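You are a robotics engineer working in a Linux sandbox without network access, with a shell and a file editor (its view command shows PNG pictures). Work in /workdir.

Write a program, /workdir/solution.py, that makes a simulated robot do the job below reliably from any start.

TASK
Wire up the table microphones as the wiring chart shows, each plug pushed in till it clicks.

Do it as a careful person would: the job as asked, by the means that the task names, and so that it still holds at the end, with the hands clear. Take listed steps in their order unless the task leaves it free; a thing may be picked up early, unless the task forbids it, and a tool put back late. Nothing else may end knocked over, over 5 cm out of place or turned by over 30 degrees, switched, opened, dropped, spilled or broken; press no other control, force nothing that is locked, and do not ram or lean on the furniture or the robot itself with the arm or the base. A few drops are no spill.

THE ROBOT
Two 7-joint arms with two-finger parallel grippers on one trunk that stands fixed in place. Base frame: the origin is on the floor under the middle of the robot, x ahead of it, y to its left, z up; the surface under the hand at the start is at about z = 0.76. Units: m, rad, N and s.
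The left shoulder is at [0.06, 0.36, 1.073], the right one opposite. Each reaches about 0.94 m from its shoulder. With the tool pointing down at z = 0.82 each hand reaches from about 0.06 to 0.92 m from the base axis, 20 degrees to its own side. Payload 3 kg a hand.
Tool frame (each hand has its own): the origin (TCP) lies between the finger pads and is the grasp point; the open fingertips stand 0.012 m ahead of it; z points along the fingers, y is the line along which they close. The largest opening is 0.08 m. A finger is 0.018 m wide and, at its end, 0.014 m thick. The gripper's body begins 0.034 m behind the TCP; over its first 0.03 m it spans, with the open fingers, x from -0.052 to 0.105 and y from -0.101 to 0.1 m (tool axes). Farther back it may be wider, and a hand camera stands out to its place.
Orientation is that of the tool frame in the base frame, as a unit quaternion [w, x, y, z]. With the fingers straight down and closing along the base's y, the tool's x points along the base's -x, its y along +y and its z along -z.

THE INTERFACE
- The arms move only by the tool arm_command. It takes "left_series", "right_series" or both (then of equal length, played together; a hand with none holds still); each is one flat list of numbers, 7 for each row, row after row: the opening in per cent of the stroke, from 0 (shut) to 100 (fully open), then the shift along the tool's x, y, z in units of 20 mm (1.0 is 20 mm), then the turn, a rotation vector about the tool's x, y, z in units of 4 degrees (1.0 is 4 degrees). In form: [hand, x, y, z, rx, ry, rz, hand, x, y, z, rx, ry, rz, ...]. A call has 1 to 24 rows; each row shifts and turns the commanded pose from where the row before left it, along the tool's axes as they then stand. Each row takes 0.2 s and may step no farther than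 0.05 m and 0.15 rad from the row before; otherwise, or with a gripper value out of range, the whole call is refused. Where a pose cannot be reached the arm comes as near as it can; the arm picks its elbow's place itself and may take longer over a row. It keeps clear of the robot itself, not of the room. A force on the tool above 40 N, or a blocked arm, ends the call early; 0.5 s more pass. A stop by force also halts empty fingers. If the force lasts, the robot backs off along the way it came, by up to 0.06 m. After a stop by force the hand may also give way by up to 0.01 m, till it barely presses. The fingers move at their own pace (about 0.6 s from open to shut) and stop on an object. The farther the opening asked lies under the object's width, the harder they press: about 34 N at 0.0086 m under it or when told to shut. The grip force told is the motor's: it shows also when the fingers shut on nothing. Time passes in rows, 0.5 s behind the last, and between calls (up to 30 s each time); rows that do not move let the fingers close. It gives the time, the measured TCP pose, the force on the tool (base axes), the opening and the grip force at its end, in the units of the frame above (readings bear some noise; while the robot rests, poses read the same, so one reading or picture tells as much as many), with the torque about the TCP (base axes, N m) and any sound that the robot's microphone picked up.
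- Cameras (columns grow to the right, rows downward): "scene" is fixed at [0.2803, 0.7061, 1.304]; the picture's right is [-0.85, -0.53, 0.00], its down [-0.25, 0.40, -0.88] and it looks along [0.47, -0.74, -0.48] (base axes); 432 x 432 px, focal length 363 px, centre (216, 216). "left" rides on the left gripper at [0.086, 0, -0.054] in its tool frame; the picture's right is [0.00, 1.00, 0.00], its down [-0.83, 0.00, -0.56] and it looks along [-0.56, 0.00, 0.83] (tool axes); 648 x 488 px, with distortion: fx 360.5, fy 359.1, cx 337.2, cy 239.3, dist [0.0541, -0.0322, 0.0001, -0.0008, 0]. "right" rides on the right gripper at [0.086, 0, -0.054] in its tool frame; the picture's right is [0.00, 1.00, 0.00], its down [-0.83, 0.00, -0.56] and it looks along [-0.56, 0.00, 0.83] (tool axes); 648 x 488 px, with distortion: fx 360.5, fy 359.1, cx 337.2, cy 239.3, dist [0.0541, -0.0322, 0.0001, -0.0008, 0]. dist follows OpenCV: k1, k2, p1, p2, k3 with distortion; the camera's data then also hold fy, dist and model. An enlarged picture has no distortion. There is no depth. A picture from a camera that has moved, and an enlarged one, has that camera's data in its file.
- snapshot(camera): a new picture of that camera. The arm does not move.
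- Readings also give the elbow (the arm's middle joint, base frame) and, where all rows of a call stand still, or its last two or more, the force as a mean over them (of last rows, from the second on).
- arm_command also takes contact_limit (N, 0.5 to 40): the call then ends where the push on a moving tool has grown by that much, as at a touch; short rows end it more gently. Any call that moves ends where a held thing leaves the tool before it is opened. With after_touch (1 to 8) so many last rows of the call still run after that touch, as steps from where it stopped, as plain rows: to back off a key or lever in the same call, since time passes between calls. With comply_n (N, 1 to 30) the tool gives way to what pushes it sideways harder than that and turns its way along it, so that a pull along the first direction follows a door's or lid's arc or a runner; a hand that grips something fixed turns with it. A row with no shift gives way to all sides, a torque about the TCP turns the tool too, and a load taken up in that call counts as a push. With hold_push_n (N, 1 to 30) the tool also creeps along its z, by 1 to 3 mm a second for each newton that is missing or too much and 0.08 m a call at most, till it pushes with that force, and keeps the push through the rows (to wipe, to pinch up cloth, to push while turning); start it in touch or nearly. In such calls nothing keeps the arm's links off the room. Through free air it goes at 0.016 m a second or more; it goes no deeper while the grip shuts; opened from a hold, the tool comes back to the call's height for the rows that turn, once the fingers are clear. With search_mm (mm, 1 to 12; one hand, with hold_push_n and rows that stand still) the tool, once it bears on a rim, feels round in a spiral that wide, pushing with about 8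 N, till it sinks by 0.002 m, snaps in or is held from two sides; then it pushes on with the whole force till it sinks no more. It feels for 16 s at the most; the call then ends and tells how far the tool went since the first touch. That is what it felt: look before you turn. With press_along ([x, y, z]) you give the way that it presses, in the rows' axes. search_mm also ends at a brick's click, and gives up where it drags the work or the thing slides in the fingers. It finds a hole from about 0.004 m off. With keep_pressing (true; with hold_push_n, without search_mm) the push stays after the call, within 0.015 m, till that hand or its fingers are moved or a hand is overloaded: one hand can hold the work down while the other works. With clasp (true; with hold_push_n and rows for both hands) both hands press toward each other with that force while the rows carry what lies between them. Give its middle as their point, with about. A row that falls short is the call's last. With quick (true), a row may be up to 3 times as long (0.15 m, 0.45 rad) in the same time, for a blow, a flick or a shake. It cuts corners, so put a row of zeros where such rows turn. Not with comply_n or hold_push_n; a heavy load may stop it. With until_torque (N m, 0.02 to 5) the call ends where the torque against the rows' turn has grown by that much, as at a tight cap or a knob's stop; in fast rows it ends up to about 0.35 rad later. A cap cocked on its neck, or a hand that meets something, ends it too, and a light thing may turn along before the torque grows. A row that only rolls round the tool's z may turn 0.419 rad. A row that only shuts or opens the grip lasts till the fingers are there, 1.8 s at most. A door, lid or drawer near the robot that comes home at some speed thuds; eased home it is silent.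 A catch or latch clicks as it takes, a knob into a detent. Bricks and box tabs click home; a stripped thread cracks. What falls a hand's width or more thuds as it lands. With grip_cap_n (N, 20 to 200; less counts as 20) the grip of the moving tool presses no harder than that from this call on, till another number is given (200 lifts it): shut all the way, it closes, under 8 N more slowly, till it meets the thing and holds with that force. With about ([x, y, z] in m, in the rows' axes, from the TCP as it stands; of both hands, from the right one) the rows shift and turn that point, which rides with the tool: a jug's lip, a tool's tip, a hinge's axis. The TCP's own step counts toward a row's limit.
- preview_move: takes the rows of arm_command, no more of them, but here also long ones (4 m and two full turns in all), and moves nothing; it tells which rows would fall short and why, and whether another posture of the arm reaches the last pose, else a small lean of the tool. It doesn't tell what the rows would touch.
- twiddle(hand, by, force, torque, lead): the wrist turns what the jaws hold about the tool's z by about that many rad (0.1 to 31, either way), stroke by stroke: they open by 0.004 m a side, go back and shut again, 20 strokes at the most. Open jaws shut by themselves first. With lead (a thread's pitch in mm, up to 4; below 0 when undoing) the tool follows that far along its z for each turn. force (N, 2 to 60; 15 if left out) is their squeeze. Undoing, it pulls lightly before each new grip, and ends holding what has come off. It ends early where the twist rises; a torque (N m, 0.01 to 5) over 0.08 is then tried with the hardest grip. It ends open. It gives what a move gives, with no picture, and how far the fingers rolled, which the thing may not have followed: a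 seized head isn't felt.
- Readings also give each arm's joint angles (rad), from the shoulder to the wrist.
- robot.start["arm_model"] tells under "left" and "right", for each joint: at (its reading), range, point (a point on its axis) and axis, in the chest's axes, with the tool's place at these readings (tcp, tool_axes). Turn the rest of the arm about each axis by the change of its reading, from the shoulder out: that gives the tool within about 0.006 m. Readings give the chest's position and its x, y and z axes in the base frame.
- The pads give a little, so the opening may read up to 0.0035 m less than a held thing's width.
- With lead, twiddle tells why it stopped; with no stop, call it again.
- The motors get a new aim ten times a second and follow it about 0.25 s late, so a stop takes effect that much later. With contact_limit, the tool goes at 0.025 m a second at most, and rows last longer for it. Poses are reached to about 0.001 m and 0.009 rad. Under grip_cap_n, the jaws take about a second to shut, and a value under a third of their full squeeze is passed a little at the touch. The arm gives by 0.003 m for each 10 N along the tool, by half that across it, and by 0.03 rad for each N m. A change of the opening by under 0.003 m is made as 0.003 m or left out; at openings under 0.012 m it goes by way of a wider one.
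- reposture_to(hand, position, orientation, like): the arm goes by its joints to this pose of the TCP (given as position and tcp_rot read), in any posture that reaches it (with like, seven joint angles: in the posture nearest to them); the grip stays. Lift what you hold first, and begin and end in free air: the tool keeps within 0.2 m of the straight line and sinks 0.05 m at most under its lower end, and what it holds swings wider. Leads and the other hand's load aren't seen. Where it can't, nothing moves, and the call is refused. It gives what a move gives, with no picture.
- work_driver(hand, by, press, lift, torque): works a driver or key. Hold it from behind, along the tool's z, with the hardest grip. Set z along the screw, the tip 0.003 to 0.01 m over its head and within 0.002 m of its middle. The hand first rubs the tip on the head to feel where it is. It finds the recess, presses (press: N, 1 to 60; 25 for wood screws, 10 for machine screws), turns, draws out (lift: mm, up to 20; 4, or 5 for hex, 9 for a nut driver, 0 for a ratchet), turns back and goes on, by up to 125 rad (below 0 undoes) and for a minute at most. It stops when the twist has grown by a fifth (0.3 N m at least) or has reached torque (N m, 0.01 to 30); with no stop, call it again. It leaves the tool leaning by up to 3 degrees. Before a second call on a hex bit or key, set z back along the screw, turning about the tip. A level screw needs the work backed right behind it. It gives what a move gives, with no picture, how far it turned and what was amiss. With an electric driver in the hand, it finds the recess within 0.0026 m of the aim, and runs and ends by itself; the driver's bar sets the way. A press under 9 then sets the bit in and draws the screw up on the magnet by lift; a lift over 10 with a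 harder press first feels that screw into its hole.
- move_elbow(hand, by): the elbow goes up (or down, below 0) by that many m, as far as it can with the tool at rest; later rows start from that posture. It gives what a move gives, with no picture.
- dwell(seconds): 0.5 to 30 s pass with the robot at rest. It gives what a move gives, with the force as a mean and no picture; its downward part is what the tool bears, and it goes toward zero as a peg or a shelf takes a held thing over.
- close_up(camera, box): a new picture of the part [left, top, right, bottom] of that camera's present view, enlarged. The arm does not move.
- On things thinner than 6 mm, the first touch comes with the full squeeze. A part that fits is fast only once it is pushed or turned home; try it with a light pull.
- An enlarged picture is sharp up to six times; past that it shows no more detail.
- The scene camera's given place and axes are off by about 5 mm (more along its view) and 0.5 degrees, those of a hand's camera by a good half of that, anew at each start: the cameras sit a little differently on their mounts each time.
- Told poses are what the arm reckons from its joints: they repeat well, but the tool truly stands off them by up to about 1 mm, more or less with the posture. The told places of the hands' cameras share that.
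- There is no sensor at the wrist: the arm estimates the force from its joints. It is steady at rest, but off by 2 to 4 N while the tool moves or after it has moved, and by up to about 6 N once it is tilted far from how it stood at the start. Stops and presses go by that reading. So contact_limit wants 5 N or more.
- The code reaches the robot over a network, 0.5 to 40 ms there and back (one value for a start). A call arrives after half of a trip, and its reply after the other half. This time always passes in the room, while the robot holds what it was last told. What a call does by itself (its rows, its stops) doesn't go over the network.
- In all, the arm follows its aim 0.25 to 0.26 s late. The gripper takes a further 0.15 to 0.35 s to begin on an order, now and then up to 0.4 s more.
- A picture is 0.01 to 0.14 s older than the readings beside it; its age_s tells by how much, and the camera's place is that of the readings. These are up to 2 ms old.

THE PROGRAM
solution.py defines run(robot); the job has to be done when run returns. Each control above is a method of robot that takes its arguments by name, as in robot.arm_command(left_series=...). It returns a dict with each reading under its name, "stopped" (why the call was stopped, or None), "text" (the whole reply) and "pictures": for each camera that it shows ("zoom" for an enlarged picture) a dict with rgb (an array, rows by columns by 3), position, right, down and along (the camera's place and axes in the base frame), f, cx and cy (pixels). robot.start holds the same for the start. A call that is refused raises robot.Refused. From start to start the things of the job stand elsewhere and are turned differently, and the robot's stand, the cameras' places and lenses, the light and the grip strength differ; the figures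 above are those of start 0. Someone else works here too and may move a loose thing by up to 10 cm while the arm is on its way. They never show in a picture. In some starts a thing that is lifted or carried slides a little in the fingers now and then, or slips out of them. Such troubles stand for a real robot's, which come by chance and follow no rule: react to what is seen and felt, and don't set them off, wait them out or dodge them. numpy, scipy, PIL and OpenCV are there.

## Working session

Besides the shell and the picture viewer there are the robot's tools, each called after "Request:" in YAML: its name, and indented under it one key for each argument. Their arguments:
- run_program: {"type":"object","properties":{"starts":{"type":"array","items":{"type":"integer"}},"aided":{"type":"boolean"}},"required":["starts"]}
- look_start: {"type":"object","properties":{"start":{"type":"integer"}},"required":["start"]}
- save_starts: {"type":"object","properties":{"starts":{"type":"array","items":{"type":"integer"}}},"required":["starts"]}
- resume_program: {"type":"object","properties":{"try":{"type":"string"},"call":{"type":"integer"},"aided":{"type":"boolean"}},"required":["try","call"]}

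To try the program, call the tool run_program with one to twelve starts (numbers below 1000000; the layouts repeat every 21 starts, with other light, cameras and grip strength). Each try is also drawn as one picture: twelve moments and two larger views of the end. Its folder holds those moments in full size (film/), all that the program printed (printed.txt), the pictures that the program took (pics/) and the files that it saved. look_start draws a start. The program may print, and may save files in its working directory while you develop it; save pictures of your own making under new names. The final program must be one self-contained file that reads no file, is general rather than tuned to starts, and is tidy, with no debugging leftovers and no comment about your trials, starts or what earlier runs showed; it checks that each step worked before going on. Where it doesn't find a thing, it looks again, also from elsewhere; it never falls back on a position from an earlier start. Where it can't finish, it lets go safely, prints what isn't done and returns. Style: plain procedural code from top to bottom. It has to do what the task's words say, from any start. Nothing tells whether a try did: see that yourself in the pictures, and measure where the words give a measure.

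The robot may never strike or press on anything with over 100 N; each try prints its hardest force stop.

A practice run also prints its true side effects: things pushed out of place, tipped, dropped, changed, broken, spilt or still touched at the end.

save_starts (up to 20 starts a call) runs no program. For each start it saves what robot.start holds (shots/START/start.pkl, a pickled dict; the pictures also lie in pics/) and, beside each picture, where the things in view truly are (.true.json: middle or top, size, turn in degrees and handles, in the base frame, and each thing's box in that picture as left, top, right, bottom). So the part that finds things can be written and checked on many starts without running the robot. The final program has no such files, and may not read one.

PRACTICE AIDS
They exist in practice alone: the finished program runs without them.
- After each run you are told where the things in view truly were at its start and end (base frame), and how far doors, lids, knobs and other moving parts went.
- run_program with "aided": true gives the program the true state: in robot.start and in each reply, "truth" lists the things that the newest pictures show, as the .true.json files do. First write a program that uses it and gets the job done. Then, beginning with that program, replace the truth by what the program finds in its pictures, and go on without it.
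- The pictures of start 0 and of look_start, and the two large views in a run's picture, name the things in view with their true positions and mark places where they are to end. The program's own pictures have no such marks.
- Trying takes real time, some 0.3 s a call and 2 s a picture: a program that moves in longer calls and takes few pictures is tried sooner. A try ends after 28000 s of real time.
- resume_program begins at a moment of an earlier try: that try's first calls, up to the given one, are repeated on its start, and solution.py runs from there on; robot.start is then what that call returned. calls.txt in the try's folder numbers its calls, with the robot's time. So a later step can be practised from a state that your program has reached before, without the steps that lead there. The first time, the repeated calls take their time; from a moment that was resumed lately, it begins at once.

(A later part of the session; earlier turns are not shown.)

```bash
cd /workdir && wc -l src/*.py && cat src/g_plan.py
```

```text
  166 src/a_base.py
  103 src/b_camera.py
  156 src/c_units.py
  258 src/d_leads.py
  193 src/e_moves.py
  367 src/f_plug.py
  466 src/g_plan.py
 1709 total


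# ---------------------------------------------------------------- choosing the next step

CHART = [('control LINE', 'seat 1 IN'), ('seat 1 OUT', 'seat 2 IN'), ('seat 2 OUT', 'seat 3 IN'),
         ('seat 3 OUT', 'seat 4 IN'), ('control USB', 'call box USB'), ('control REC', 'recorder IN')]
FOR_MOVING = {(hand, grip): 0.0 for hand in SIDE for grip in MOVING_GRIPS}
# How far ahead of the robot a lead may be laid.
LANES = np.arange(0.60, 0.73, 0.0125)
# How high the hand stands when its fingertips draw a cord along the table.
RAKE_Z = TABLE_Z + 0.0161
# In how many seconds the swing of a hanging lead dies down to about a third.
SWING_DECAY = 12.5


def crowding(plug, grip):
    """How much lies where the fingers and the camera come down for this grip."""
    axes = level_axes(plug['heading'] + grip.turn)

    def most(layer, along, across):
        patch = np.stack(np.meshgrid(along, np.append(across, -across), 0.0), -1)
        return map_at(layer, plug['place'] + patch @ axes.T).max()

    fingers = np.linspace(-0.006, 0.012, 6) - grip.back, np.linspace(0.014, 0.026, 6)
    camera = np.linspace(-0.125, -0.075, 9) - grip.back, np.linspace(0.003, 0.024, 4)
    return (6 * most('plugs', *fingers) + (0.7 if grip.lift > 0.005 else 2) * most('cords', *fingers)
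            + (2 * most('plugs', *camera) if grip.tilt > 25 else 0))


def loop_corners(pair):
    """The two sockets of a pair, and the tip of the loop in which their cord hangs."""
    one, two = map(plug_in, pair)
    tip = (one['place'] + two['place']) / 2 - 0.14 * ahead((one['heading'] + two['heading']) / 2)
    return np.array([one['place'], two['place'], tip])


def under_loop(place):
    """Whether a place lies where the cord between two wired sockets hangs."""
    loops = [loop_corners(pair) for pair in CHART if all(socket in state['wired'] for socket in pair)]
    return any(loop[:, 1].min() - 0.032 < place[1] < loop[:, 1].max() + 0.032 and place[0] > loop[2, 0] - 0.015 for loop in loops)


def overlap(plugs, own, pair):
    """How much farther toward their own pair of sockets these plugs have to lie for another pair's cord to hang clear of them."""
    loop = loop_corners(pair)[:, 1]
    side = np.sign(loop_corners(own)[:, 1].mean() - loop.mean())
    return max((side * loop).max() + 0.055 - min(side * plug['place'][1] for plug in plugs), 0)


def apart_from_others(pair, points):
    """How near these points come to the leads that are meant for other pairs."""
    others = [outline(lead) for lead in state['leads'] if lead['pair'] != pair]
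    return cdist(np.array(points)[:, :2], np.vstack([np.zeros((1, 2)), *others])).min()


def leads_over(lead):
    return [other for other in state['leads'] if any(lead['under'].get(other['pair'], ()))]


def map_without(lead):
    """The map of the table as it would be with this lead lifted off."""
    table = {**state['table'], **{layer: state['table'][layer].copy() for layer in ('cords', 'plugs')}}
    for index, cell in enumerate(np.int32((outline(lead) - MAP_CORNER)[:, ::-1] / MAP_GRAIN)):
        for layer in ('cords', 'plugs'):
            cv2.circle(table[layer], cell.tolist(), 6 if index < len(lead['cord']) else 11, 0, -1)
    return table


def clutter(plug):
    """The cost of what lies where a plug would be laid."""
    patch = np.stack(np.meshgrid(np.linspace(-0.034, 0.034, 15), np.linspace(-0.024, 0.024, 15), 0), -1)
    under = plug['place'] + patch @ level_axes(plug['heading']).T
    return (2 * map_at('cords', under[4:-4]).max() + 15 * map_at('plugs', under).max() + 10 * map_at('unseen', under).mean()
            + 10 * under_loop(plug['place']))


def socket_costs(socket):
    """The hands and grips that can put a plug into a socket, each with a cost for being cramped there."""
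    plug = plug_in(socket, 0.0 if socket in STACK_SOCKETS else 0.006)
    rooms = {(hand, grip): hand_room(*grip_stance(plug, grip)) for hand, grip in product(SIDE, UPRIGHT_GRIPS + LOW_GRIPS)
             if reaches(hand, *grip_stance(plug, grip))}
    least = min(max(rooms.values(), default=0), -0.004)
    return {way: np.clip(0.006 - room, 0, 0.01) / (0.008 if socket in STACK_SOCKETS else 0.003)
            for way, room in rooms.items() if room >= least}


def cheapest_grip(plug, allowed):
    """Cost, hand and grip of the best way to take a plug, out of the allowed hands and grips."""
    options, doubt = [(np.inf, None, None)], 7 * under_loop(plug['place']) + plug.get('doubt', 0)
    failed = [grip for place, grip in state['failed'] if grip and np.linalg.norm(place - plug['place']) < 0.012]
    for grip in dict.fromkeys(grip for _, grip in allowed):
        there = grip_stance(plug, grip)
        hands = [hand for hand in SIDE if (hand, grip) in allowed and reaches(hand, *there)]
        room = hand_room(*there) if hands else 0
        if room > 0.002:
            cost = (grip.dislike + crowding(plug.get('raked from', plug), grip) + max(0.006 - room, 0) / 0.004
                    + 3.5 * (len(failed) + failed.count(grip)) + doubt)
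            options += [(cost + allowed[hand, grip] + 0.3 * (hand != state['working']), hand, grip) for hand in hands]
    return min(options, key=lambda option: option[0])


def trailed(plug, begin, end):
    """Where a lead's loose plug comes to lie when the other end of its cord is taken from one place to another."""
    place, heading = plug['place'], plug['heading']
    for share in np.linspace(0.2, 1, 5):
        away = at_height(place - begin - share * (end - begin), 0)
        pulled = np.linalg.norm(away) - (CORD_LENGTH + 0.015)
        if pulled > 0:
            turn = wrap(heading_of(away) - heading)
            place, heading = place - pulled * ahead(heading + 0.6 * turn), heading + turn * min(pulled / 0.08, 1)
    return {**plug, 'place': place, 'heading': heading}


def cheapest_plugging(plug, other, pair):
    """The best way to put one of a lead's plugs into an open socket of a pair: cost, socket, hand and grip."""
    steps = [(np.inf, None)]
    for socket, partner in (pair, pair[::-1]):
        home = plug_in(socket)
        if 'socket' in plug or socket in state['wired'] or (home['place'][2] > LOW_Z and partner not in state['wired']):
            continue
        cost, hand, grip = cheapest_grip(plug, state['allowed'][socket])
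        if 'socket' not in other and cost < np.inf:
            bend = home['place'] - 0.06 * ahead(home['heading'])
            span = np.linalg.norm((other['place'] - bend)[:2])
            rest = trailed(other, boot_end(plug), bend + 0.04 * (bend - other['place']) / span)
            # The stiff cord shoves a plug that lies too near.
            shove = max(0.22 - span, 0)
            rest['place'] = rest['place'] + 0.7 * shove * ahead(heading_of(other['place'] - bend))
            falls = shove > 0.01 and rest['place'][0] - 0.5 * shove < TABLE_EDGE_X + 0.055
            crossed = (rest['place'][1] - home['place'][1]) * (plug_in(partner)['place'][1] - home['place'][1]) < 0
            doubled = (other['place'] - plug['place']) @ (other['place'] - home['place']) < 0
            swept = np.vstack([np.linspace(rest['place'], end, 30) for end in (other['place'], bend)])
            hooks = np.clip(2.5 - apart_from_others(pair, swept) / 0.01, 0, 1)
            cost += (25 * max(0.24 - span, 0) + 40 * shove + 4 * max(span - 0.28, 0) + 2 * crossed + 20 * doubled + 7 * hooks + 12 * falls
                     + min(cheapest_grip(rest, state['allowed'][partner])[0], 2.5 + cheapest_grip(rest, FOR_MOVING)[0], 8))
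        steps.append((cost, socket, hand, grip))
    return min(steps, key=lambda step: step[0])


def ease_of(plugs, pair):
    return min(cheapest_plugging(*plugs, pair)[0], cheapest_plugging(*plugs[::-1], pair)[0])


def can_carry(hand, grip, way):
    """Whether a hand with this grip on a plug has the reach and the room to take it along this way."""
    held = {'hand': hand, 'tilt': grip.tilt, 'turn': grip.turn, 'middle': np.array([0, 0, 0.012])}
    stances = [holding_stance(held, plug) for plug in way]
    return all(reaches(hand, *there) for there in stances) and all(hand_room(*there) > 0.008 for there in stances[:2])


def best_spot(plug, other, pair):
    """The best way to lay the loose plug of a half wired lead where it is easier to take: cost, hand, grip and plug as laid."""
    grips = sorted((cheapest_grip(plug, {(hand, grip): 0.0 for grip in MOVING_GRIPS}) for hand in SIDE), key=lambda option: option[0])
    bend, spots = other['place'] - 0.07 * ahead(other['heading']), [(np.inf, None)]
    for x, y in product(LANES[::2], bend[1] + np.arange(-0.225, 0.23, 0.025)):
        away = np.array([x - bend[0], y - bend[1], 0])
        moved = {**plug, 'place': np.array([x, y, PLUG_Z]), 'heading': heading_of(away)}
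        way = np.linalg.norm(moved['place'] - plug['place'])
        if 0.13 < np.linalg.norm(away) < 0.235 and way > 0.03:
            spots += [(cost + 3 * way + clutter(moved) + ease_of((moved, other), pair), hand, grip, moved)
                      for cost, hand, grip in grips if grip and can_carry(hand, grip, [moved])]
    return min(spots, key=lambda spot: spot[0])


def lifts_for(lead):
    """The ways to lift a loose lead off the table, best first: cost, hand, grip and the plugs, the taken one first."""
    lifts = []
    for end, (hand, grip) in product((0, 1), FOR_MOVING):
        # A lead that is twisted round another only comes free when it is taken by the end that lies on top.
        covered = sum(8 * any(under) + 10 * (under[end] > under[1 - end]) for under in lead['under'].values())
        plugs = lead['plugs'][end], lead['plugs'][1 - end]
        cost = cheapest_grip(plugs[0], {(hand, grip): covered})[0]
        if cost < np.inf and can_carry(hand, grip, peeling(*plugs, hand)[2:]):
            lifts.append((cost, hand, grip, plugs))
    return sorted(lifts, key=lambda lift: lift[0])


def lanes_for(lead):
    """The other places where a lead could lie straight along the table: the cost of what lies there, and its plugs."""
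    lanes = []
    for x, y in product(LANES, np.linspace(table_end('right'), table_end('left') - LEAD_SPAN, 34)):
        plugs = [{'colour': lead['plugs'][0]['colour'], 'place': np.array([x, end, PLUG_Z]), 'heading': heading}
                 for end, heading in ((y, -90), (y + LEAD_SPAN, 90))]
        if cdist(*([plug['place'] for plug in two] for two in (plugs, lead['plugs']))).min(1).max() < 0.025:
            continue
        band = np.stack(np.meshgrid(x + np.linspace(-0.024, 0.024, 17), np.linspace(y, y + LEAD_SPAN, 80)), -1)
        cords = map_at('cords', band)
        lanes.append((sum(map(clutter, plugs)) + 6 * cords[:, 5:-5].max() + 3 * cords.max() + 10 * map_at('unseen', band).max()
                      + 10 * any(map(under_loop, band[::8, 8])), plugs))
    return lanes


def best_lane(lead, fault, care):
    """The best way to lift a loose lead and lay it down elsewhere: cost, hand, grip, and its plugs before and after.

    Fault gives a further cost for where its plugs would lie; care is how much the ease of plugging them in counts.
    """
    lifts, best = lifts_for(lead), (np.inf, None)
    whole, state['table'] = state['table'], map_without(lead)
    for cost, laid in sorted(((cost + fault(laid), laid) for cost, laid in lanes_for(lead)), key=lambda lane: lane[0]):
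        if not lifts or cost + lifts[0][0] >= best[0]:
            break
        cost += care * min(ease_of(laid, lead['pair']), 15)
        for (lift, hand, grip, plugs), moved in product(lifts, (laid, laid[::-1])):
            total = cost + lift + 0.5 * (np.sign(moved[0]['heading']) != np.sign(wrap(plugs[0]['heading'])))
            if total < best[0] and can_carry(hand, grip, peeling(*moved)):
                best = total, hand, grip, plugs, moved
    state['table'] = whole
    return best


def best_stroke(lead, plug, other, pair=None):
    """How to draw a cord aside with shut fingers, so that this plug of it comes to lie better: cost, hand, begin and end."""
    cord = np.column_stack([lead['cord'], np.full(len(lead['cord']), RAKE_Z)])
    strokes, stuck = [(np.inf, None)], cheapest_grip(plug, FOR_MOVING)[0] > 5
    for before, spot, after in zip(cord[::2], cord[2::2], cord[4::2]):
        far = np.linalg.norm((spot - plug['place'])[:2])
        for across in (leftward(heading_of(after - before)), leftward(heading_of(before - after))) if far < 0.17 else ():
            begin = spot - (0.014 + 0.006 * abs(across[1])) * across
            for length in (0.05, 0.07, 0.09, 0.11, 0.13):
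                end = begin + length * across
                hands = [hand for hand in SIDE if reaches(hand, begin, 0, 20) and reaches(hand, end, 0, 20)]
                if (not hands or end[0] < min(TABLE_EDGE_X + 0.06, begin[0]) or min(hand_room(begin, 0, 20), hand_room(end, 0, 20)) < 0.003
                        or 'socket' in other and np.linalg.norm(end - other['place']) > CORD_LENGTH - 0.02):
                    break
                moved = {**plug, 'place': plug['place'] + (length - 0.016) * np.clip(1.05 - 5 * far, 0, 0.8) * across, 'raked from': plug}
                then = cheapest_plugging(moved, other, pair)[0] if pair else np.inf
                if stuck:
                    nearer = abs(plug['place'][0] - 0.65) - abs(moved['place'][0] - 0.65)
                    then = min(then, 6 + cheapest_grip(moved, FOR_MOVING)[0], 15 - 40 * nearer)
                way = np.linspace(begin, end, 16)
                cost = (then + 20 * length + 10 * abs(far - 0.06) + 3 * map_at('plugs', way).max() + 1.5 * map_at('cords', way[:1])[0]
                        + 0.7 * map_at('cords', way[8:]).max() + 25 * (under_loop(begin) or under_loop(end))
                        + 200 * np.clip(0.035 - apart_from_others(lead['pair'], [moved['place'], end]), 0, 0.02)
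                        + 2 * sum(np.linalg.norm(place - begin) < 0.02 for place, grip in state['failed'] if not grip))
                strokes.append((cost, min(hands, key=lambda hand: hand != state['working']), begin, end))
    return min(strokes, key=lambda stroke: stroke[0])


def setting_aside(lead):
    """The ways to lay a loose lead in a free lane, out of the way of the pairs that come before its own."""
    index = CHART.index(lead['pair'])
    earlier = [pair for pair in CHART[:index] if len(wired_of(pair)) < 2]
    # The lead that is needed last goes nearest to the robot, so that no other is drawn across it.
    lane = LANES[0] + 0.05 * sum(hand_for(pair) == hand_for(lead['pair']) for pair in CHART[index + 1:])

    def fault(plugs):
        return 25 * abs(plugs[0]['place'][0] - lane) + sum(
            (150 if pair == earlier[0] else 20) * overlap(plugs, lead['pair'], pair) for pair in earlier)

    cost, *how = best_lane(lead, fault, 0.5)
    steps = [(cost, move_lead, *how)]
    if min(cheapest_grip(plug, FOR_MOVING)[0] for plug in lead['plugs']) > 5:
        for plugs in (lead['plugs'], lead['plugs'][::-1]):
            cost, *stroke = best_stroke(lead, *plugs)
            steps.append((cost + 5, rake, *stroke))
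    return steps


def hauling_up(lead):
    """The ways to get a lead back whose plug hangs over the table's edge: by a lift or, if it is wired, by a long stroke across it."""
    if not wired_of(lead['pair']):
        return [step for step in setting_aside(lead) if step[0] < np.inf]
    steps = []
    for spot, side, hand in product(lead['cord'], (1, -1), SIDE):
        way = at_height(spot, RAKE_Z) + np.outer(np.linspace(-0.016, 0.19, 24), side * leftward(0))
        if all(reaches(hand, end, 0, 20) and hand_room(end, 0, 20) > 0.003 for end in way[::23]):
            steps.append((100 * abs(spot[0] - 0.65) + 3 * map_at('plugs', way).max() + 8 * any(map(under_loop, way[4:]))
                          + (hand != state['working']), rake, hand, way[0], way[-1]))
    return steps


def clearing_steps(pair):
    """The ways to get a hanging lead back, or else to take a later lead from where a pair's cord will hang or from that pair's lead."""
    steps = [step for lead in state['leads'] if lead.get('hangs') for step in hauling_up(lead)]
    for lead in state['leads'] if not steps else ():
        amiss = overlap(lead['plugs'], lead['pair'], pair) if lead['pair'] != pair else 0
        ways = [step for step in (setting_aside(lead) if amiss > 0.015 else ())
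                if step[0] < 36 and (step[1] is rake or overlap(step[-1], lead['pair'], pair) < amiss - 0.014)]
        for upper in leads_over(lead) if ways else ():
            ways += [] if wired_of(upper['pair']) else setting_aside(upper)
        steps += ways
    for own in state['leads'] if not steps else ():
        for upper in leads_over(own) if own['pair'] == pair else ():
            steps += [step for step in setting_aside(upper) + ([] if wired_of(pair) else setting_aside(own)) if step[0] < 24]
    return steps


def wiring_steps(lead, pair):
    """The ways to plug in one of a lead's plugs and, where none is easy, to move or rake it to a better place first."""
    steps, ends, extra = [], (lead['plugs'], lead['plugs'][::-1]), 3 + state['moves']
    for plug, other in ends:
        cost, *how = cheapest_plugging(plug, other, pair)
        steps.append((cost + 6 * ('socket' in other and lead['margin'] < 3), plug_up, plug, other, *how))
    if extra + 1 < min(step[0] for step in steps):
        if wired_of(pair):
            cost, *how = best_spot(*ends[1], pair)
            steps.append((extra + cost, move_plug, ends[1][0], *how))
        else:
            cost, *how = best_lane(lead, lambda plugs: 0, 1)
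            steps.append((extra + cost, move_lead, *how))
        for plug, other in ends[bool(wired_of(pair)):]:
            cost, *stroke = best_stroke(lead, plug, other, pair)
            steps.append((extra + cost + 3 * (not wired_of(pair)), rake, *stroke))
    return [step for step in steps if step[0] < np.inf]


# ---------------------------------------------------------------- the job

def note_wired(socket):
    state['wired'].append(socket)
    state['latched'][socket] = state['clicked']
    note_obstacles()


def put_down(held, plug):
    if still_holds(held):
        carry(held, {**plug, 'place': plug['place'] + 0.02 * UP})
    lay_down(held)


def plug_up(plug, other, socket, hand, grip):
    """Takes a plug from the table to a socket and pushes it home."""
    state['clicked'] = False
    if not measure_socket(hand, socket):
        dbg('  socket not seen')
        if socket not in STACK_SOCKETS and squeeze_home(socket):
            note_wired(socket)
        return
    held = pick_up(hand, plug, grip)
    if not held:
        return
    if held['width'] < BODY_WIDTH[plug['colour']] - 0.0024:
        dbg('  ROLL OVER')
        roll_over(hand)
    elif not start_plug(held, socket):
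        if 'socket' in other:
            put_down(held, plug)
        else:
            lay_down(held)
    elif socket in STACK_SOCKETS:
        if push_home(held, socket):
            note_wired(socket)
    else:
        leave_started(held, socket)
        if state['clicked'] or squeeze_home(socket):
            note_wired(socket)


def move_plug(plug, hand, grip, moved):
    """Lays the loose plug of a half wired lead somewhere else, drawing it away from the units first."""
    held = pick_up(hand, plug, grip)
    if held:
        if moved['place'][0] < plug['place'][0] - 0.03:
            shift(hand, (moved['place'] - plug['place']) * [1, 0, 0])
        put_down(held, moved)


def move_lead(hand, grip, plugs, moved):
    """Lifts a loose lead whole and lays it down elsewhere; if it were dragged, its plug would catch on other leads."""
    held = pick_up(hand, plugs[0], grip)
    if not held:
        return
    point, *angles = stance(hand)
    rising, sinking = peeling(*plugs, hand)[2:], peeling(*moved)[:0:-1]
    go(hand, [(point + 0.04 * UP, *angles)] + [holding_stance(held, plug) for plug in rising], 0.025)
    if still_holds(held):
        # The lead swings as it comes free, the more so the farther it was from hanging plumb.
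        swing = 0.01 + 0.6 * np.linalg.norm(rising[-1]['place'] - peeling(*plugs)[-1]['place'])
        call('dwell', seconds=float(np.clip(SWING_DECAY * np.log(swing / 0.012), 0.5, 30)))
        glide(hand, holding_stance(held, sinking[0]))
        go(hand, [holding_stance(held, plug) for plug in sinking[1:]], 0.025)
        dbg('  laid', 1000 * (stance(hand)[0] - holding_stance(held, sinking[-1])[0]), 'swing', 1000 * swing)
    lay_down(held)


def take_cheapest(steps):
    cost, step, *details = min(steps, key=lambda step: step[0])
    dbg_step(cost, step, details, steps)
    step(*details)
    return step


def hand_for(pair):
    return 'left' if pair[0] in STACK_SOCKETS else 'right'


def wired_of(pair):
    return [socket for socket in pair if socket in state['wired']]


def sort_leads(pair, misses):
    """Finds a lead for this pair and for each other open pair on its side; gives this pair's, or None.

    It is None too at a first look that does not show them all.
    """
    others = [other for other in CHART[::-1] if other != pair and hand_for(other) == hand_for(pair) and not wired_of(other)]
    found, state['leads'] = {}, []
    for sockets in [pair] + others:
        colour, wired = plug_in(sockets[0])['colour'], wired_of(sockets)
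        if colour not in found:
            found[colour] = find_leads(colour, *wired, limit=36 + 18 * misses)
        if found[colour] and (not wired or 'socket' in found[colour][0]['plugs'][0]):
            leads = [found[colour].pop(0 if sockets == pair else -1)]
        else:
            leads = half_seen_leads(colour, *wired, hanging_only=sockets != pair or misses < 2)
        state['leads'] += [{**lead, 'pair': sockets, 'under': {}} for lead in leads]
    for leads in combinations(state['leads'], 2):
        see_crossing(hand_for(pair), leads)
    own = next((lead for lead in state['leads'] if lead['pair'] == pair), None)
    dbg('SCAN', pair, wired_of(pair), len(state['leads']) - bool(own), len(others), [(round(float(l['cost'])), round(float(l['margin'])), 'HANGS' if l.get('hangs') else len(leads_over(l))) for l in state['leads']] if own else [])
    return own if len(state['leads']) > len(others) or misses or wired_of(pair) else None


def wire(pair):
    """Joins two sockets with a lead, looking at the table anew before every step."""
    state['moves'], misses, clearings = 0, 0, 0
    for _ in range(20):
        if len(wired_of(pair)) == 2 or misses > 2 or state['snags'] > 2:
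            break
        scan_table(SIDE if misses else [hand_for(pair)], 0.07 * (misses > 1))
        state['allowed'] = {socket: socket_costs(socket) for sockets in CHART for socket in sockets}
        own = sort_leads(pair, misses)
        steps = clearing_steps(pair) if clearings < 8 else []
        if steps:
            dbg('  CLEAR')
            clearings += 1
            take_cheapest(steps)
            continue
        steps = wiring_steps(own, pair) if own else []
        misses = 0 if steps else misses + 1
        if steps and take_cheapest(steps) is not plug_up:
            state['moves'] += 1


def bars_a_socket(pair):
    """Whether this pair's upper plug would bar the way to a lower socket of the stack that comes before it."""
    return pair[1] in STACK_SOCKETS and any(lower in STACK_SOCKETS and lower not in state['wired'] for lower, _ in CHART[:CHART.index(pair)])


def run(robot):
    start(robot)
    sockets = [socket for pair in CHART for socket in pair]
    try:
        for last in (False, False, True) if survey_units() else ():
            for pair in CHART:
                if last or not bars_a_socket(pair):
                    wire(pair)
            check_sockets()
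            for socket in state['wired'][:]:
                if not state['latched'][socket] and socket not in STACK_SOCKETS:
                    state['wired'].remove(socket)
                    state['clicked'] = False
                    if squeeze_home(socket):
                        note_wired(socket)
            if len(state['wired']) == len(sockets) or state['snags'] > 2:
                break
    except robot.Refused as refusal:
        print('A move was refused:', refusal)
        if state['held']:
            lay_down(state['held'])
    for hand in SIDE:
        park(hand)
    missing = [socket for socket in sockets if not (socket in state['wired'] and state['latched'][socket])]
    dbg('END', missing)
    print('Not plugged in till it clicked: ' + ', '.join(missing) if missing else 'All leads are plugged in.')
```

```bash
cd /workdir && cat src/d_leads.py
```

```text
# ---------------------------------------------------------------- plugs and cords

PLUG_Z, CORD_LENGTH, LEAD_SPAN = 0.7665, 0.284, 0.322
BODY_LENGTH, BODY_HEIGHT, BOOT_LENGTH, BOOT_WIDTH = 0.026, 0.013, 0.010, 0.009
BODY_WIDTH = {'blue': 0.016, 'white': 0.016, 'red': 0.013}
TIP_LENGTH = {'blue': 0.013, 'white': 0.009, 'red': 0.014}
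FULL_LEVEL = {'blue': 60.0, 'white': 110.0, 'red': 60.0}
MAP_CORNER, MAP_END, MAP_GRAIN = np.array([0.48, -1.0]), np.array([0.92, 0.80]), 0.001


def plug_in(socket, short_by=0.0):
    """The plug as it stands in a socket."""
    unit = unit_of(socket)
    return {'colour': unit['sockets'][socket][0], 'heading': unit['heading'], 'socket': socket,
            'place': socket_place(unit, socket) - (BODY_LENGTH / 2 + short_by) * ahead(unit['heading'])}


def boot_end(plug):
    return plug['place'] - (BODY_LENGTH / 2 + BOOT_LENGTH) * ahead(plug['heading'])


def obstacles():
    """The units and the plugs in them as boxes: middle, axes and half sizes."""
    boxes = [(unit['place'] + unit['size'][0] / 2 * ahead(unit['heading']), level_axes(unit['heading']),
              np.array(unit['size']) * [0.5, 0.5, 1]) for unit in state['units'].values()]
    for plug in map(plug_in, state['wired']):
        boxes.append((plug['place'] - BOOT_LENGTH / 2 * ahead(plug['heading']), level_axes(plug['heading']),
                      np.array([0.020, 0.012, 0.009])))
    return boxes


def box_corners(half):
    return np.array([[x, y, z] for x in (-1, 1) for y in (-1, 1) for z in (-1, 1)]) * half


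def mark_colours(view):
    """Adds to a picture from above how much each colour stands out in narrow things on the table."""
    view['free'] = clear_of_fingers(view)
    for middle, axes, half in obstacles():
        corners = middle + box_corners(half) @ axes.T
        corners[:, 2] = np.maximum(corners[:, 2], TABLE_Z + 0.012)
        if abs(middle[1] - view['origin'][1]) < 0.5:
            cv2.fillConvexPoly(view['free'], cv2.convexHull(project(view, corners).astype(np.int32)), 0)
    for colour, full in FULL_LEVEL.items():
        level = blur(colour_level(view['rgb'], colour), 0.7)
        view[colour] = cv2.morphologyEx(level, cv2.MORPH_TOPHAT, np.ones((41, 41), np.uint8)) / full
    return view


def map_strip(views, places):
    """Whether each place is unseen, and how strongly the nearest picture shows each colour there.

    The lamps' reflections are white too, but they move with the camera: white has to show in two pictures.
    """
    pixels, blank = [project(view, places) for view in views], np.zeros(places.shape[:2])
    distances = [np.where(sample(view['free'], seen) > 0.99, np.linalg.norm(places - view['origin'], axis=-1), 9)
                 for view, seen in zip(views, pixels)]
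    order = np.argsort(distances + [blank + 5], axis=0)[:2]
    layers = [order[0] == len(views)]
    for colour in FULL_LEVEL:
        levels = np.array([sample(view[colour], seen) for view, seen in zip(views, pixels)] + [blank])
        first, second = np.take_along_axis(levels, order, 0)
        layers.append(np.where(order[1] < len(views), np.minimum(first, second), first) if colour == 'white' else first)
    return np.float32(layers)


def map_table(views):
    """Maps from above of each colour, of the wide things of each colour, and of all cords and plugs."""
    x, y = np.meshgrid(*(np.arange(a, b, MAP_GRAIN) for a, b in zip(MAP_CORNER, MAP_END)), indexing='ij')
    strips = np.array_split(np.dstack([x, y, np.full_like(x, PLUG_Z - 0.002)]), 30, axis=1)
    table = dict(zip(['unseen', *FULL_LEVEL], np.concatenate([map_strip(views, strip) for strip in strips], axis=2)))
    for colour in FULL_LEVEL:
        table['wide', colour] = cv2.morphologyEx(table[colour], cv2.MORPH_OPEN,
                                                 cv2.getStructuringElement(cv2.MORPH_ELLIPSE, (9, 9)))
    table['cords'] = np.minimum(np.max([table[colour] for colour in FULL_LEVEL], axis=0), 1)
    table['plugs'] = np.minimum(np.max([table['wide', colour] for colour in FULL_LEVEL], axis=0), 1)
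    return table


def map_at(layer, places):
    return sample(state['table'][layer], (places[..., 1::-1] - MAP_CORNER[::-1]) / MAP_GRAIN)


def plug_pattern(colour):
    """Points round a plug, along it and across, and how much of its colour each should show."""
    along, across = (a.ravel() for a in np.meshgrid(np.arange(-0.039, 0.034, 0.002), np.arange(-0.014, 0.0141, 0.002)))
    width = np.select([along > BODY_LENGTH / 2, along > -BODY_LENGTH / 2, along > -BODY_LENGTH / 2 - BOOT_LENGTH],
                      [-1, BODY_WIDTH[colour] + 0.001, 0.008], 0.005)
    shown = np.clip((width / 2 - np.abs(across)) / 0.003 + 0.5, 0, 1)
    if colour == 'white':
        shown[(along > BODY_LENGTH / 2) & (along < BODY_LENGTH / 2 + TIP_LENGTH[colour]) & (np.abs(across) < 0.007)] = 0.5
    return along, across, (shown - shown.mean()) / np.linalg.norm(shown - shown.mean())


def find_plugs(colour):
    """What looks like a plug of this colour on the table, best seen first."""
    along, across, pattern = plug_pattern(colour)

    def best_fit(place, heading, shifts, turns):
        x, y, turn = (a.reshape(-1, 1) for a in np.meshgrid(place[0] + shifts, place[1] + shifts, heading + turns))
        cos, sin = np.cos(np.radians(turn)), np.sin(np.radians(turn))
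        values = map_at(colour, np.stack([x + along * cos - across * sin, y + along * sin + across * cos], -1))
        values -= values.mean(1, keepdims=True)
        fit = values @ pattern / np.sqrt((values ** 2).sum(1) + 0.004 * len(pattern))
        return (x.flat[fit.argmax()], y.flat[fit.argmax()]), turn.flat[fit.argmax()], fit.max()

    wide = blur(state['table']['wide', colour], 4)
    wide[:int((TABLE_EDGE_X - 0.015 - MAP_CORNER[0]) / MAP_GRAIN)] = 0
    found = []
    for cell in np.argwhere((wide == ndimage.maximum_filter(wide, 13)) & (wide > 0.25)):
        place, heading, fit = best_fit(MAP_CORNER + MAP_GRAIN * cell, 0, np.arange(-0.009, 0.01, 0.003), np.arange(0, 360, 10))
        if fit > 0.55:
            place, heading, fit = best_fit(place, heading, np.arange(-0.003, 0.0031, 0.00075), np.arange(-9, 10, 1.5))
            found.append({'colour': colour, 'place': at_height(place, PLUG_Z), 'heading': wrap(heading), 'fit': fit})
    plugs = []
    for plug in sorted(found, key=lambda plug: -plug['fit']):
        if plug['fit'] > 0.65 and all(np.linalg.norm(plug['place'] - other['place']) > 0.015 for other in plugs):
            plugs.append(plug)
    return plugs[:12]


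def follow_cord(plug, over_edge=1.0):
    """The likeliest ways of the cord that leaves a plug: for each length near a cord's, points, last headings and costs."""
    step, turns = 0.005, np.arange(-24, 25, 6)
    ways, headings, costs = boot_end(plug)[None, None, :2], np.array([plug['heading'] + 180.0]), np.zeros(1)
    ends = []
    for length in np.arange(step, CORD_LENGTH + 0.03, step):
        parent, turn = np.repeat(np.arange(len(costs)), len(turns)), np.tile(turns, len(costs))
        headings = headings[parent] + turn
        points = ways[parent, -1] + step * np.column_stack([np.cos(np.radians(headings)), np.sin(np.radians(headings))])
        # A cord does not show in its place where it leaves a socket through the air, or hangs over the table's edge.
        most = 0.1 if 'socket' in plug and length < 0.03 else np.where(points[:, 0] < TABLE_EDGE_X, over_edge, 1)
        costs = costs[parent] + (turn / 20) ** 2 + np.clip(1 - map_at(plug['colour'], points), 0, most)
        order = np.argsort(costs)
        cells = np.round(points[order] / 0.002) @ [1e3, 1e6] + headings[order] % 360 // 12
        keep = order[np.sort(np.unique(cells, return_index=True)[1])[:900]]
        ways, headings, costs = np.concatenate([ways[parent[keep]], points[keep, None]], 1), headings[keep], costs[keep]
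        if length > CORD_LENGTH - 0.03:
            ends.append((ways, headings, costs + ((length - CORD_LENGTH) / 0.008) ** 2))
    return ends


def best_way(cord, other=None):
    """The cost and the points of a cord's likeliest way, to another plug if one is given."""
    best = (np.inf, None)
    for ways, headings, costs in cord:
        if other:
            costs = (costs + np.linalg.norm(ways[:, -1] - boot_end(other)[:2], axis=1) / 0.002
                     + (wrap(headings - other['heading']) / 20) ** 2)
        if costs.min() < best[0]:
            best = (costs.min(), ways[costs.argmin()])
    return best


def pairings(plugs, costs, limit):
    """All ways to pair off these plugs, with their cost; two plugs that are left over cost as much as the limit."""
    if not plugs:
        return [(0.0, [])]
    first, *rest = plugs
    ways = [(cost + limit / 2, pairs) for cost, pairs in pairings(rest, costs, limit)]
    for other in rest:
        if costs[first, other] < limit:
            ways += [(cost + costs[first, other], pairs + [(first, other)])
                     for cost, pairs in pairings([plug for plug in rest if plug != other], costs, limit)]
    return ways


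def find_leads(colour, socket=None, limit=36):
    """The leads of a colour from the far left to the near right, one that hangs from this socket first.

    Each has its two plugs, its cord's points from the first to the second, and by how much this pairing beats any other.
    """
    plugs = ([plug_in(socket)] if socket else []) + find_plugs(colour)
    cords = [follow_cord(plug) for plug in plugs]
    ways = [[best_way(cord, plug) for plug in plugs] for cord in cords]
    costs = np.array([[cost for cost, _ in row] for row in ways]).reshape(len(plugs), len(plugs))
    doubt = np.array([40 * max(0.85 - plug.get('fit', 1), 0) for plug in plugs])
    costs = np.minimum(costs, costs.T) + doubt + doubt[:, None]
    (least, pairs), *others = sorted(pairings(list(range(len(plugs))), costs, limit))
    leads = [{'plugs': (plugs[a], plugs[b]), 'cord': ways[a][b][1] if ways[a][b][0] < ways[b][a][0] else ways[b][a][1][::-1],
              'margin': next(cost for cost, rival in others if (a, b) not in rival) - least, 'cost': costs[a, b]}
             for a, b in pairs]
    if colour != 'blue':
        return sorted(leads, key=lambda lead: ('socket' not in lead['plugs'][0], lead['cost']))[:1]
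    return sorted(leads, key=lambda lead: ('socket' not in lead['plugs'][0], -lead['cord'].sum(1).mean()))


def half_seen_leads(colour, socket=None, hanging_only=True):
    """The likeliest further lead of which only one plug shows; the other one is taken to be where its cord ends or leaves the table."""
    leads, known = [], [plug['place'] for lead in state['leads'] for plug in lead['plugs']]
    for plug in [plug_in(socket)] if socket else find_plugs(colour):
        if plug['place'][0] < TABLE_EDGE_X + 0.02 or any(np.linalg.norm(place - plug['place']) < 0.01 for place in known):
            continue
        cost, cord = best_way(follow_cord(plug, 0.3))
        cord = cord[np.minimum.accumulate(cord[:, 0]) > TABLE_EDGE_X - 0.03]
        heading = heading_of(cord[-1] - cord[-2])
        place = at_height(cord[-1], PLUG_Z) + (BOOT_LENGTH + BODY_LENGTH / 2) * ahead(heading)
        hangs = place[0] < TABLE_EDGE_X
        other = {'colour': colour, 'place': place, 'heading': heading, 'doubt': np.inf if hangs else 5}
        cost += 40 * max(0.85 - plug.get('fit', 1), 0)
        if cost < 25 if hangs else cost < 45 and not hanging_only:
            leads.append({'plugs': (plug, other), 'cord': cord, 'margin': 0.0, 'cost': cost, 'hangs': hangs})
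    return sorted(leads, key=lambda lead: lead['cost'])[:1]


def outline(lead):
    ends = [plug['place'] + along * ahead(plug['heading']) for plug in lead['plugs'] for along in np.linspace(-0.022, 0.013, 12)]
    return np.vstack([lead['cord'], np.array(ends)[:, :2]])


def cord_heights(views, lead):
    """How high each point of a cord lies: at that height two pictures show it in the same place."""
    patch = np.stack(np.meshgrid(np.linspace(-0.005, 0.005, 11), np.linspace(-0.002, 0.002, 5)), -1).reshape(-1, 2)
    rays = np.insert(lead['cord'][:, None] + patch, 2, PLUG_Z - 0.002, axis=-1) - views[0]['origin']
    heights = TABLE_Z + np.arange(-0.002, 0.018, 0.00025)
    places = views[0]['origin'] + np.multiply.outer(heights - views[0]['origin'][2], rays / rays[..., 2:])
    levels = np.array([sample(view[lead['plugs'][0]['colour']], project(view, places)) for view in views])
    levels -= levels.mean(-1, keepdims=True)
    return heights[(levels / np.linalg.norm(levels + 1e-4, axis=-1, keepdims=True)).prod(0).sum(-1).argmax(0)]


def lies_under(views, lead, other, meeting):
    """For each end of a lead, whether it is the lower one where it first meets another; a twisted pair changes places."""
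    gaps, way = cdist(lead['cord'], other['cord']), cdist(lead['cord'], meeting).min(1)
    rise = np.clip(cord_heights(views, lead) - cord_heights(views, other)[gaps.argmin(1)], -0.005, 0.005)
    weight = np.exp(-way / 0.015) * np.clip((gaps.min(1) - 0.005) / 0.004, 1e-6, 1)
    past = np.arange(len(way)) > np.flatnonzero(way < way.min() + 0.002).mean()
    return [np.average(rise, weights=weight * (side + 0.05)) < -0.0008 for side in (~past, past)]


def fit_plug(view, plug, spans):
    """Moves a plug till its outline fits a close picture; spans tell how far it may be off along, across and in heading."""
    corners = box_corners(np.array([BODY_LENGTH, BODY_WIDTH[plug['colour']], BODY_HEIGHT]) / 2)
    axes, chance = level_axes(plug['heading']), np.random.default_rng(0)

    def outlines(changes):
        turns = Rotation.from_rotvec(changes * UP, degrees=True).as_matrix()
        return project(view, plug['place'] + (changes[:, None] * [1, 1, 0] + corners @ turns.transpose(0, 2, 1)) @ axes.T)

    level = blur(colour_level(view['rgb'], plug['colour']), 1.0)
    near = project(view, plug['place'] + chance.uniform(-0.012, 0.012, (400, 3)) * [1, 1, 0])
    level = np.minimum(level / max(0.8 * np.percentile(sample(level, near), 85), 0.5 * FULL_LEVEL[plug['colour']]), 1)
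    best, spans = np.zeros(3), np.array(spans, float)
    for shrink, reach in ((1, 5.0), (0.5, 3.5), (0.25, 2.5), (0.15, 2.0), (0.08, 2.0)):
        changes = np.clip(best + shrink * spans * chance.uniform(-1, 1, (2000, 3)), -spans, spans)
        hull = cv2.convexHull(outlines(best[None])[0].astype(np.float32), returnPoints=False).ravel()
        begin = outlines(changes)[:, hull]
        run = np.roll(begin, -1, 1) - begin
        length = np.linalg.norm(run, axis=-1)
        outward = (np.stack([run[..., 1], -run[..., 0]], -1) / length[..., None])[:, :, None]
        edge = begin[:, :, None] + run[:, :, None] * np.linspace(0.06, 0.94, 9)[:, None]
        soft = blur(level, reach / 2.5)
        step = (sample(soft, edge - reach * outward) - sample(soft, edge + reach * outward)).mean(-1)
        fit = (step * length).sum(1) / length.sum(1)
        best = changes[np.argsort(-fit)[:15]].mean(0)
    return {**plug, 'place': plug['place'] + axes[:, :2] @ best[:2], 'heading': plug['heading'] + best[2], 'fit': fit.max()}
```

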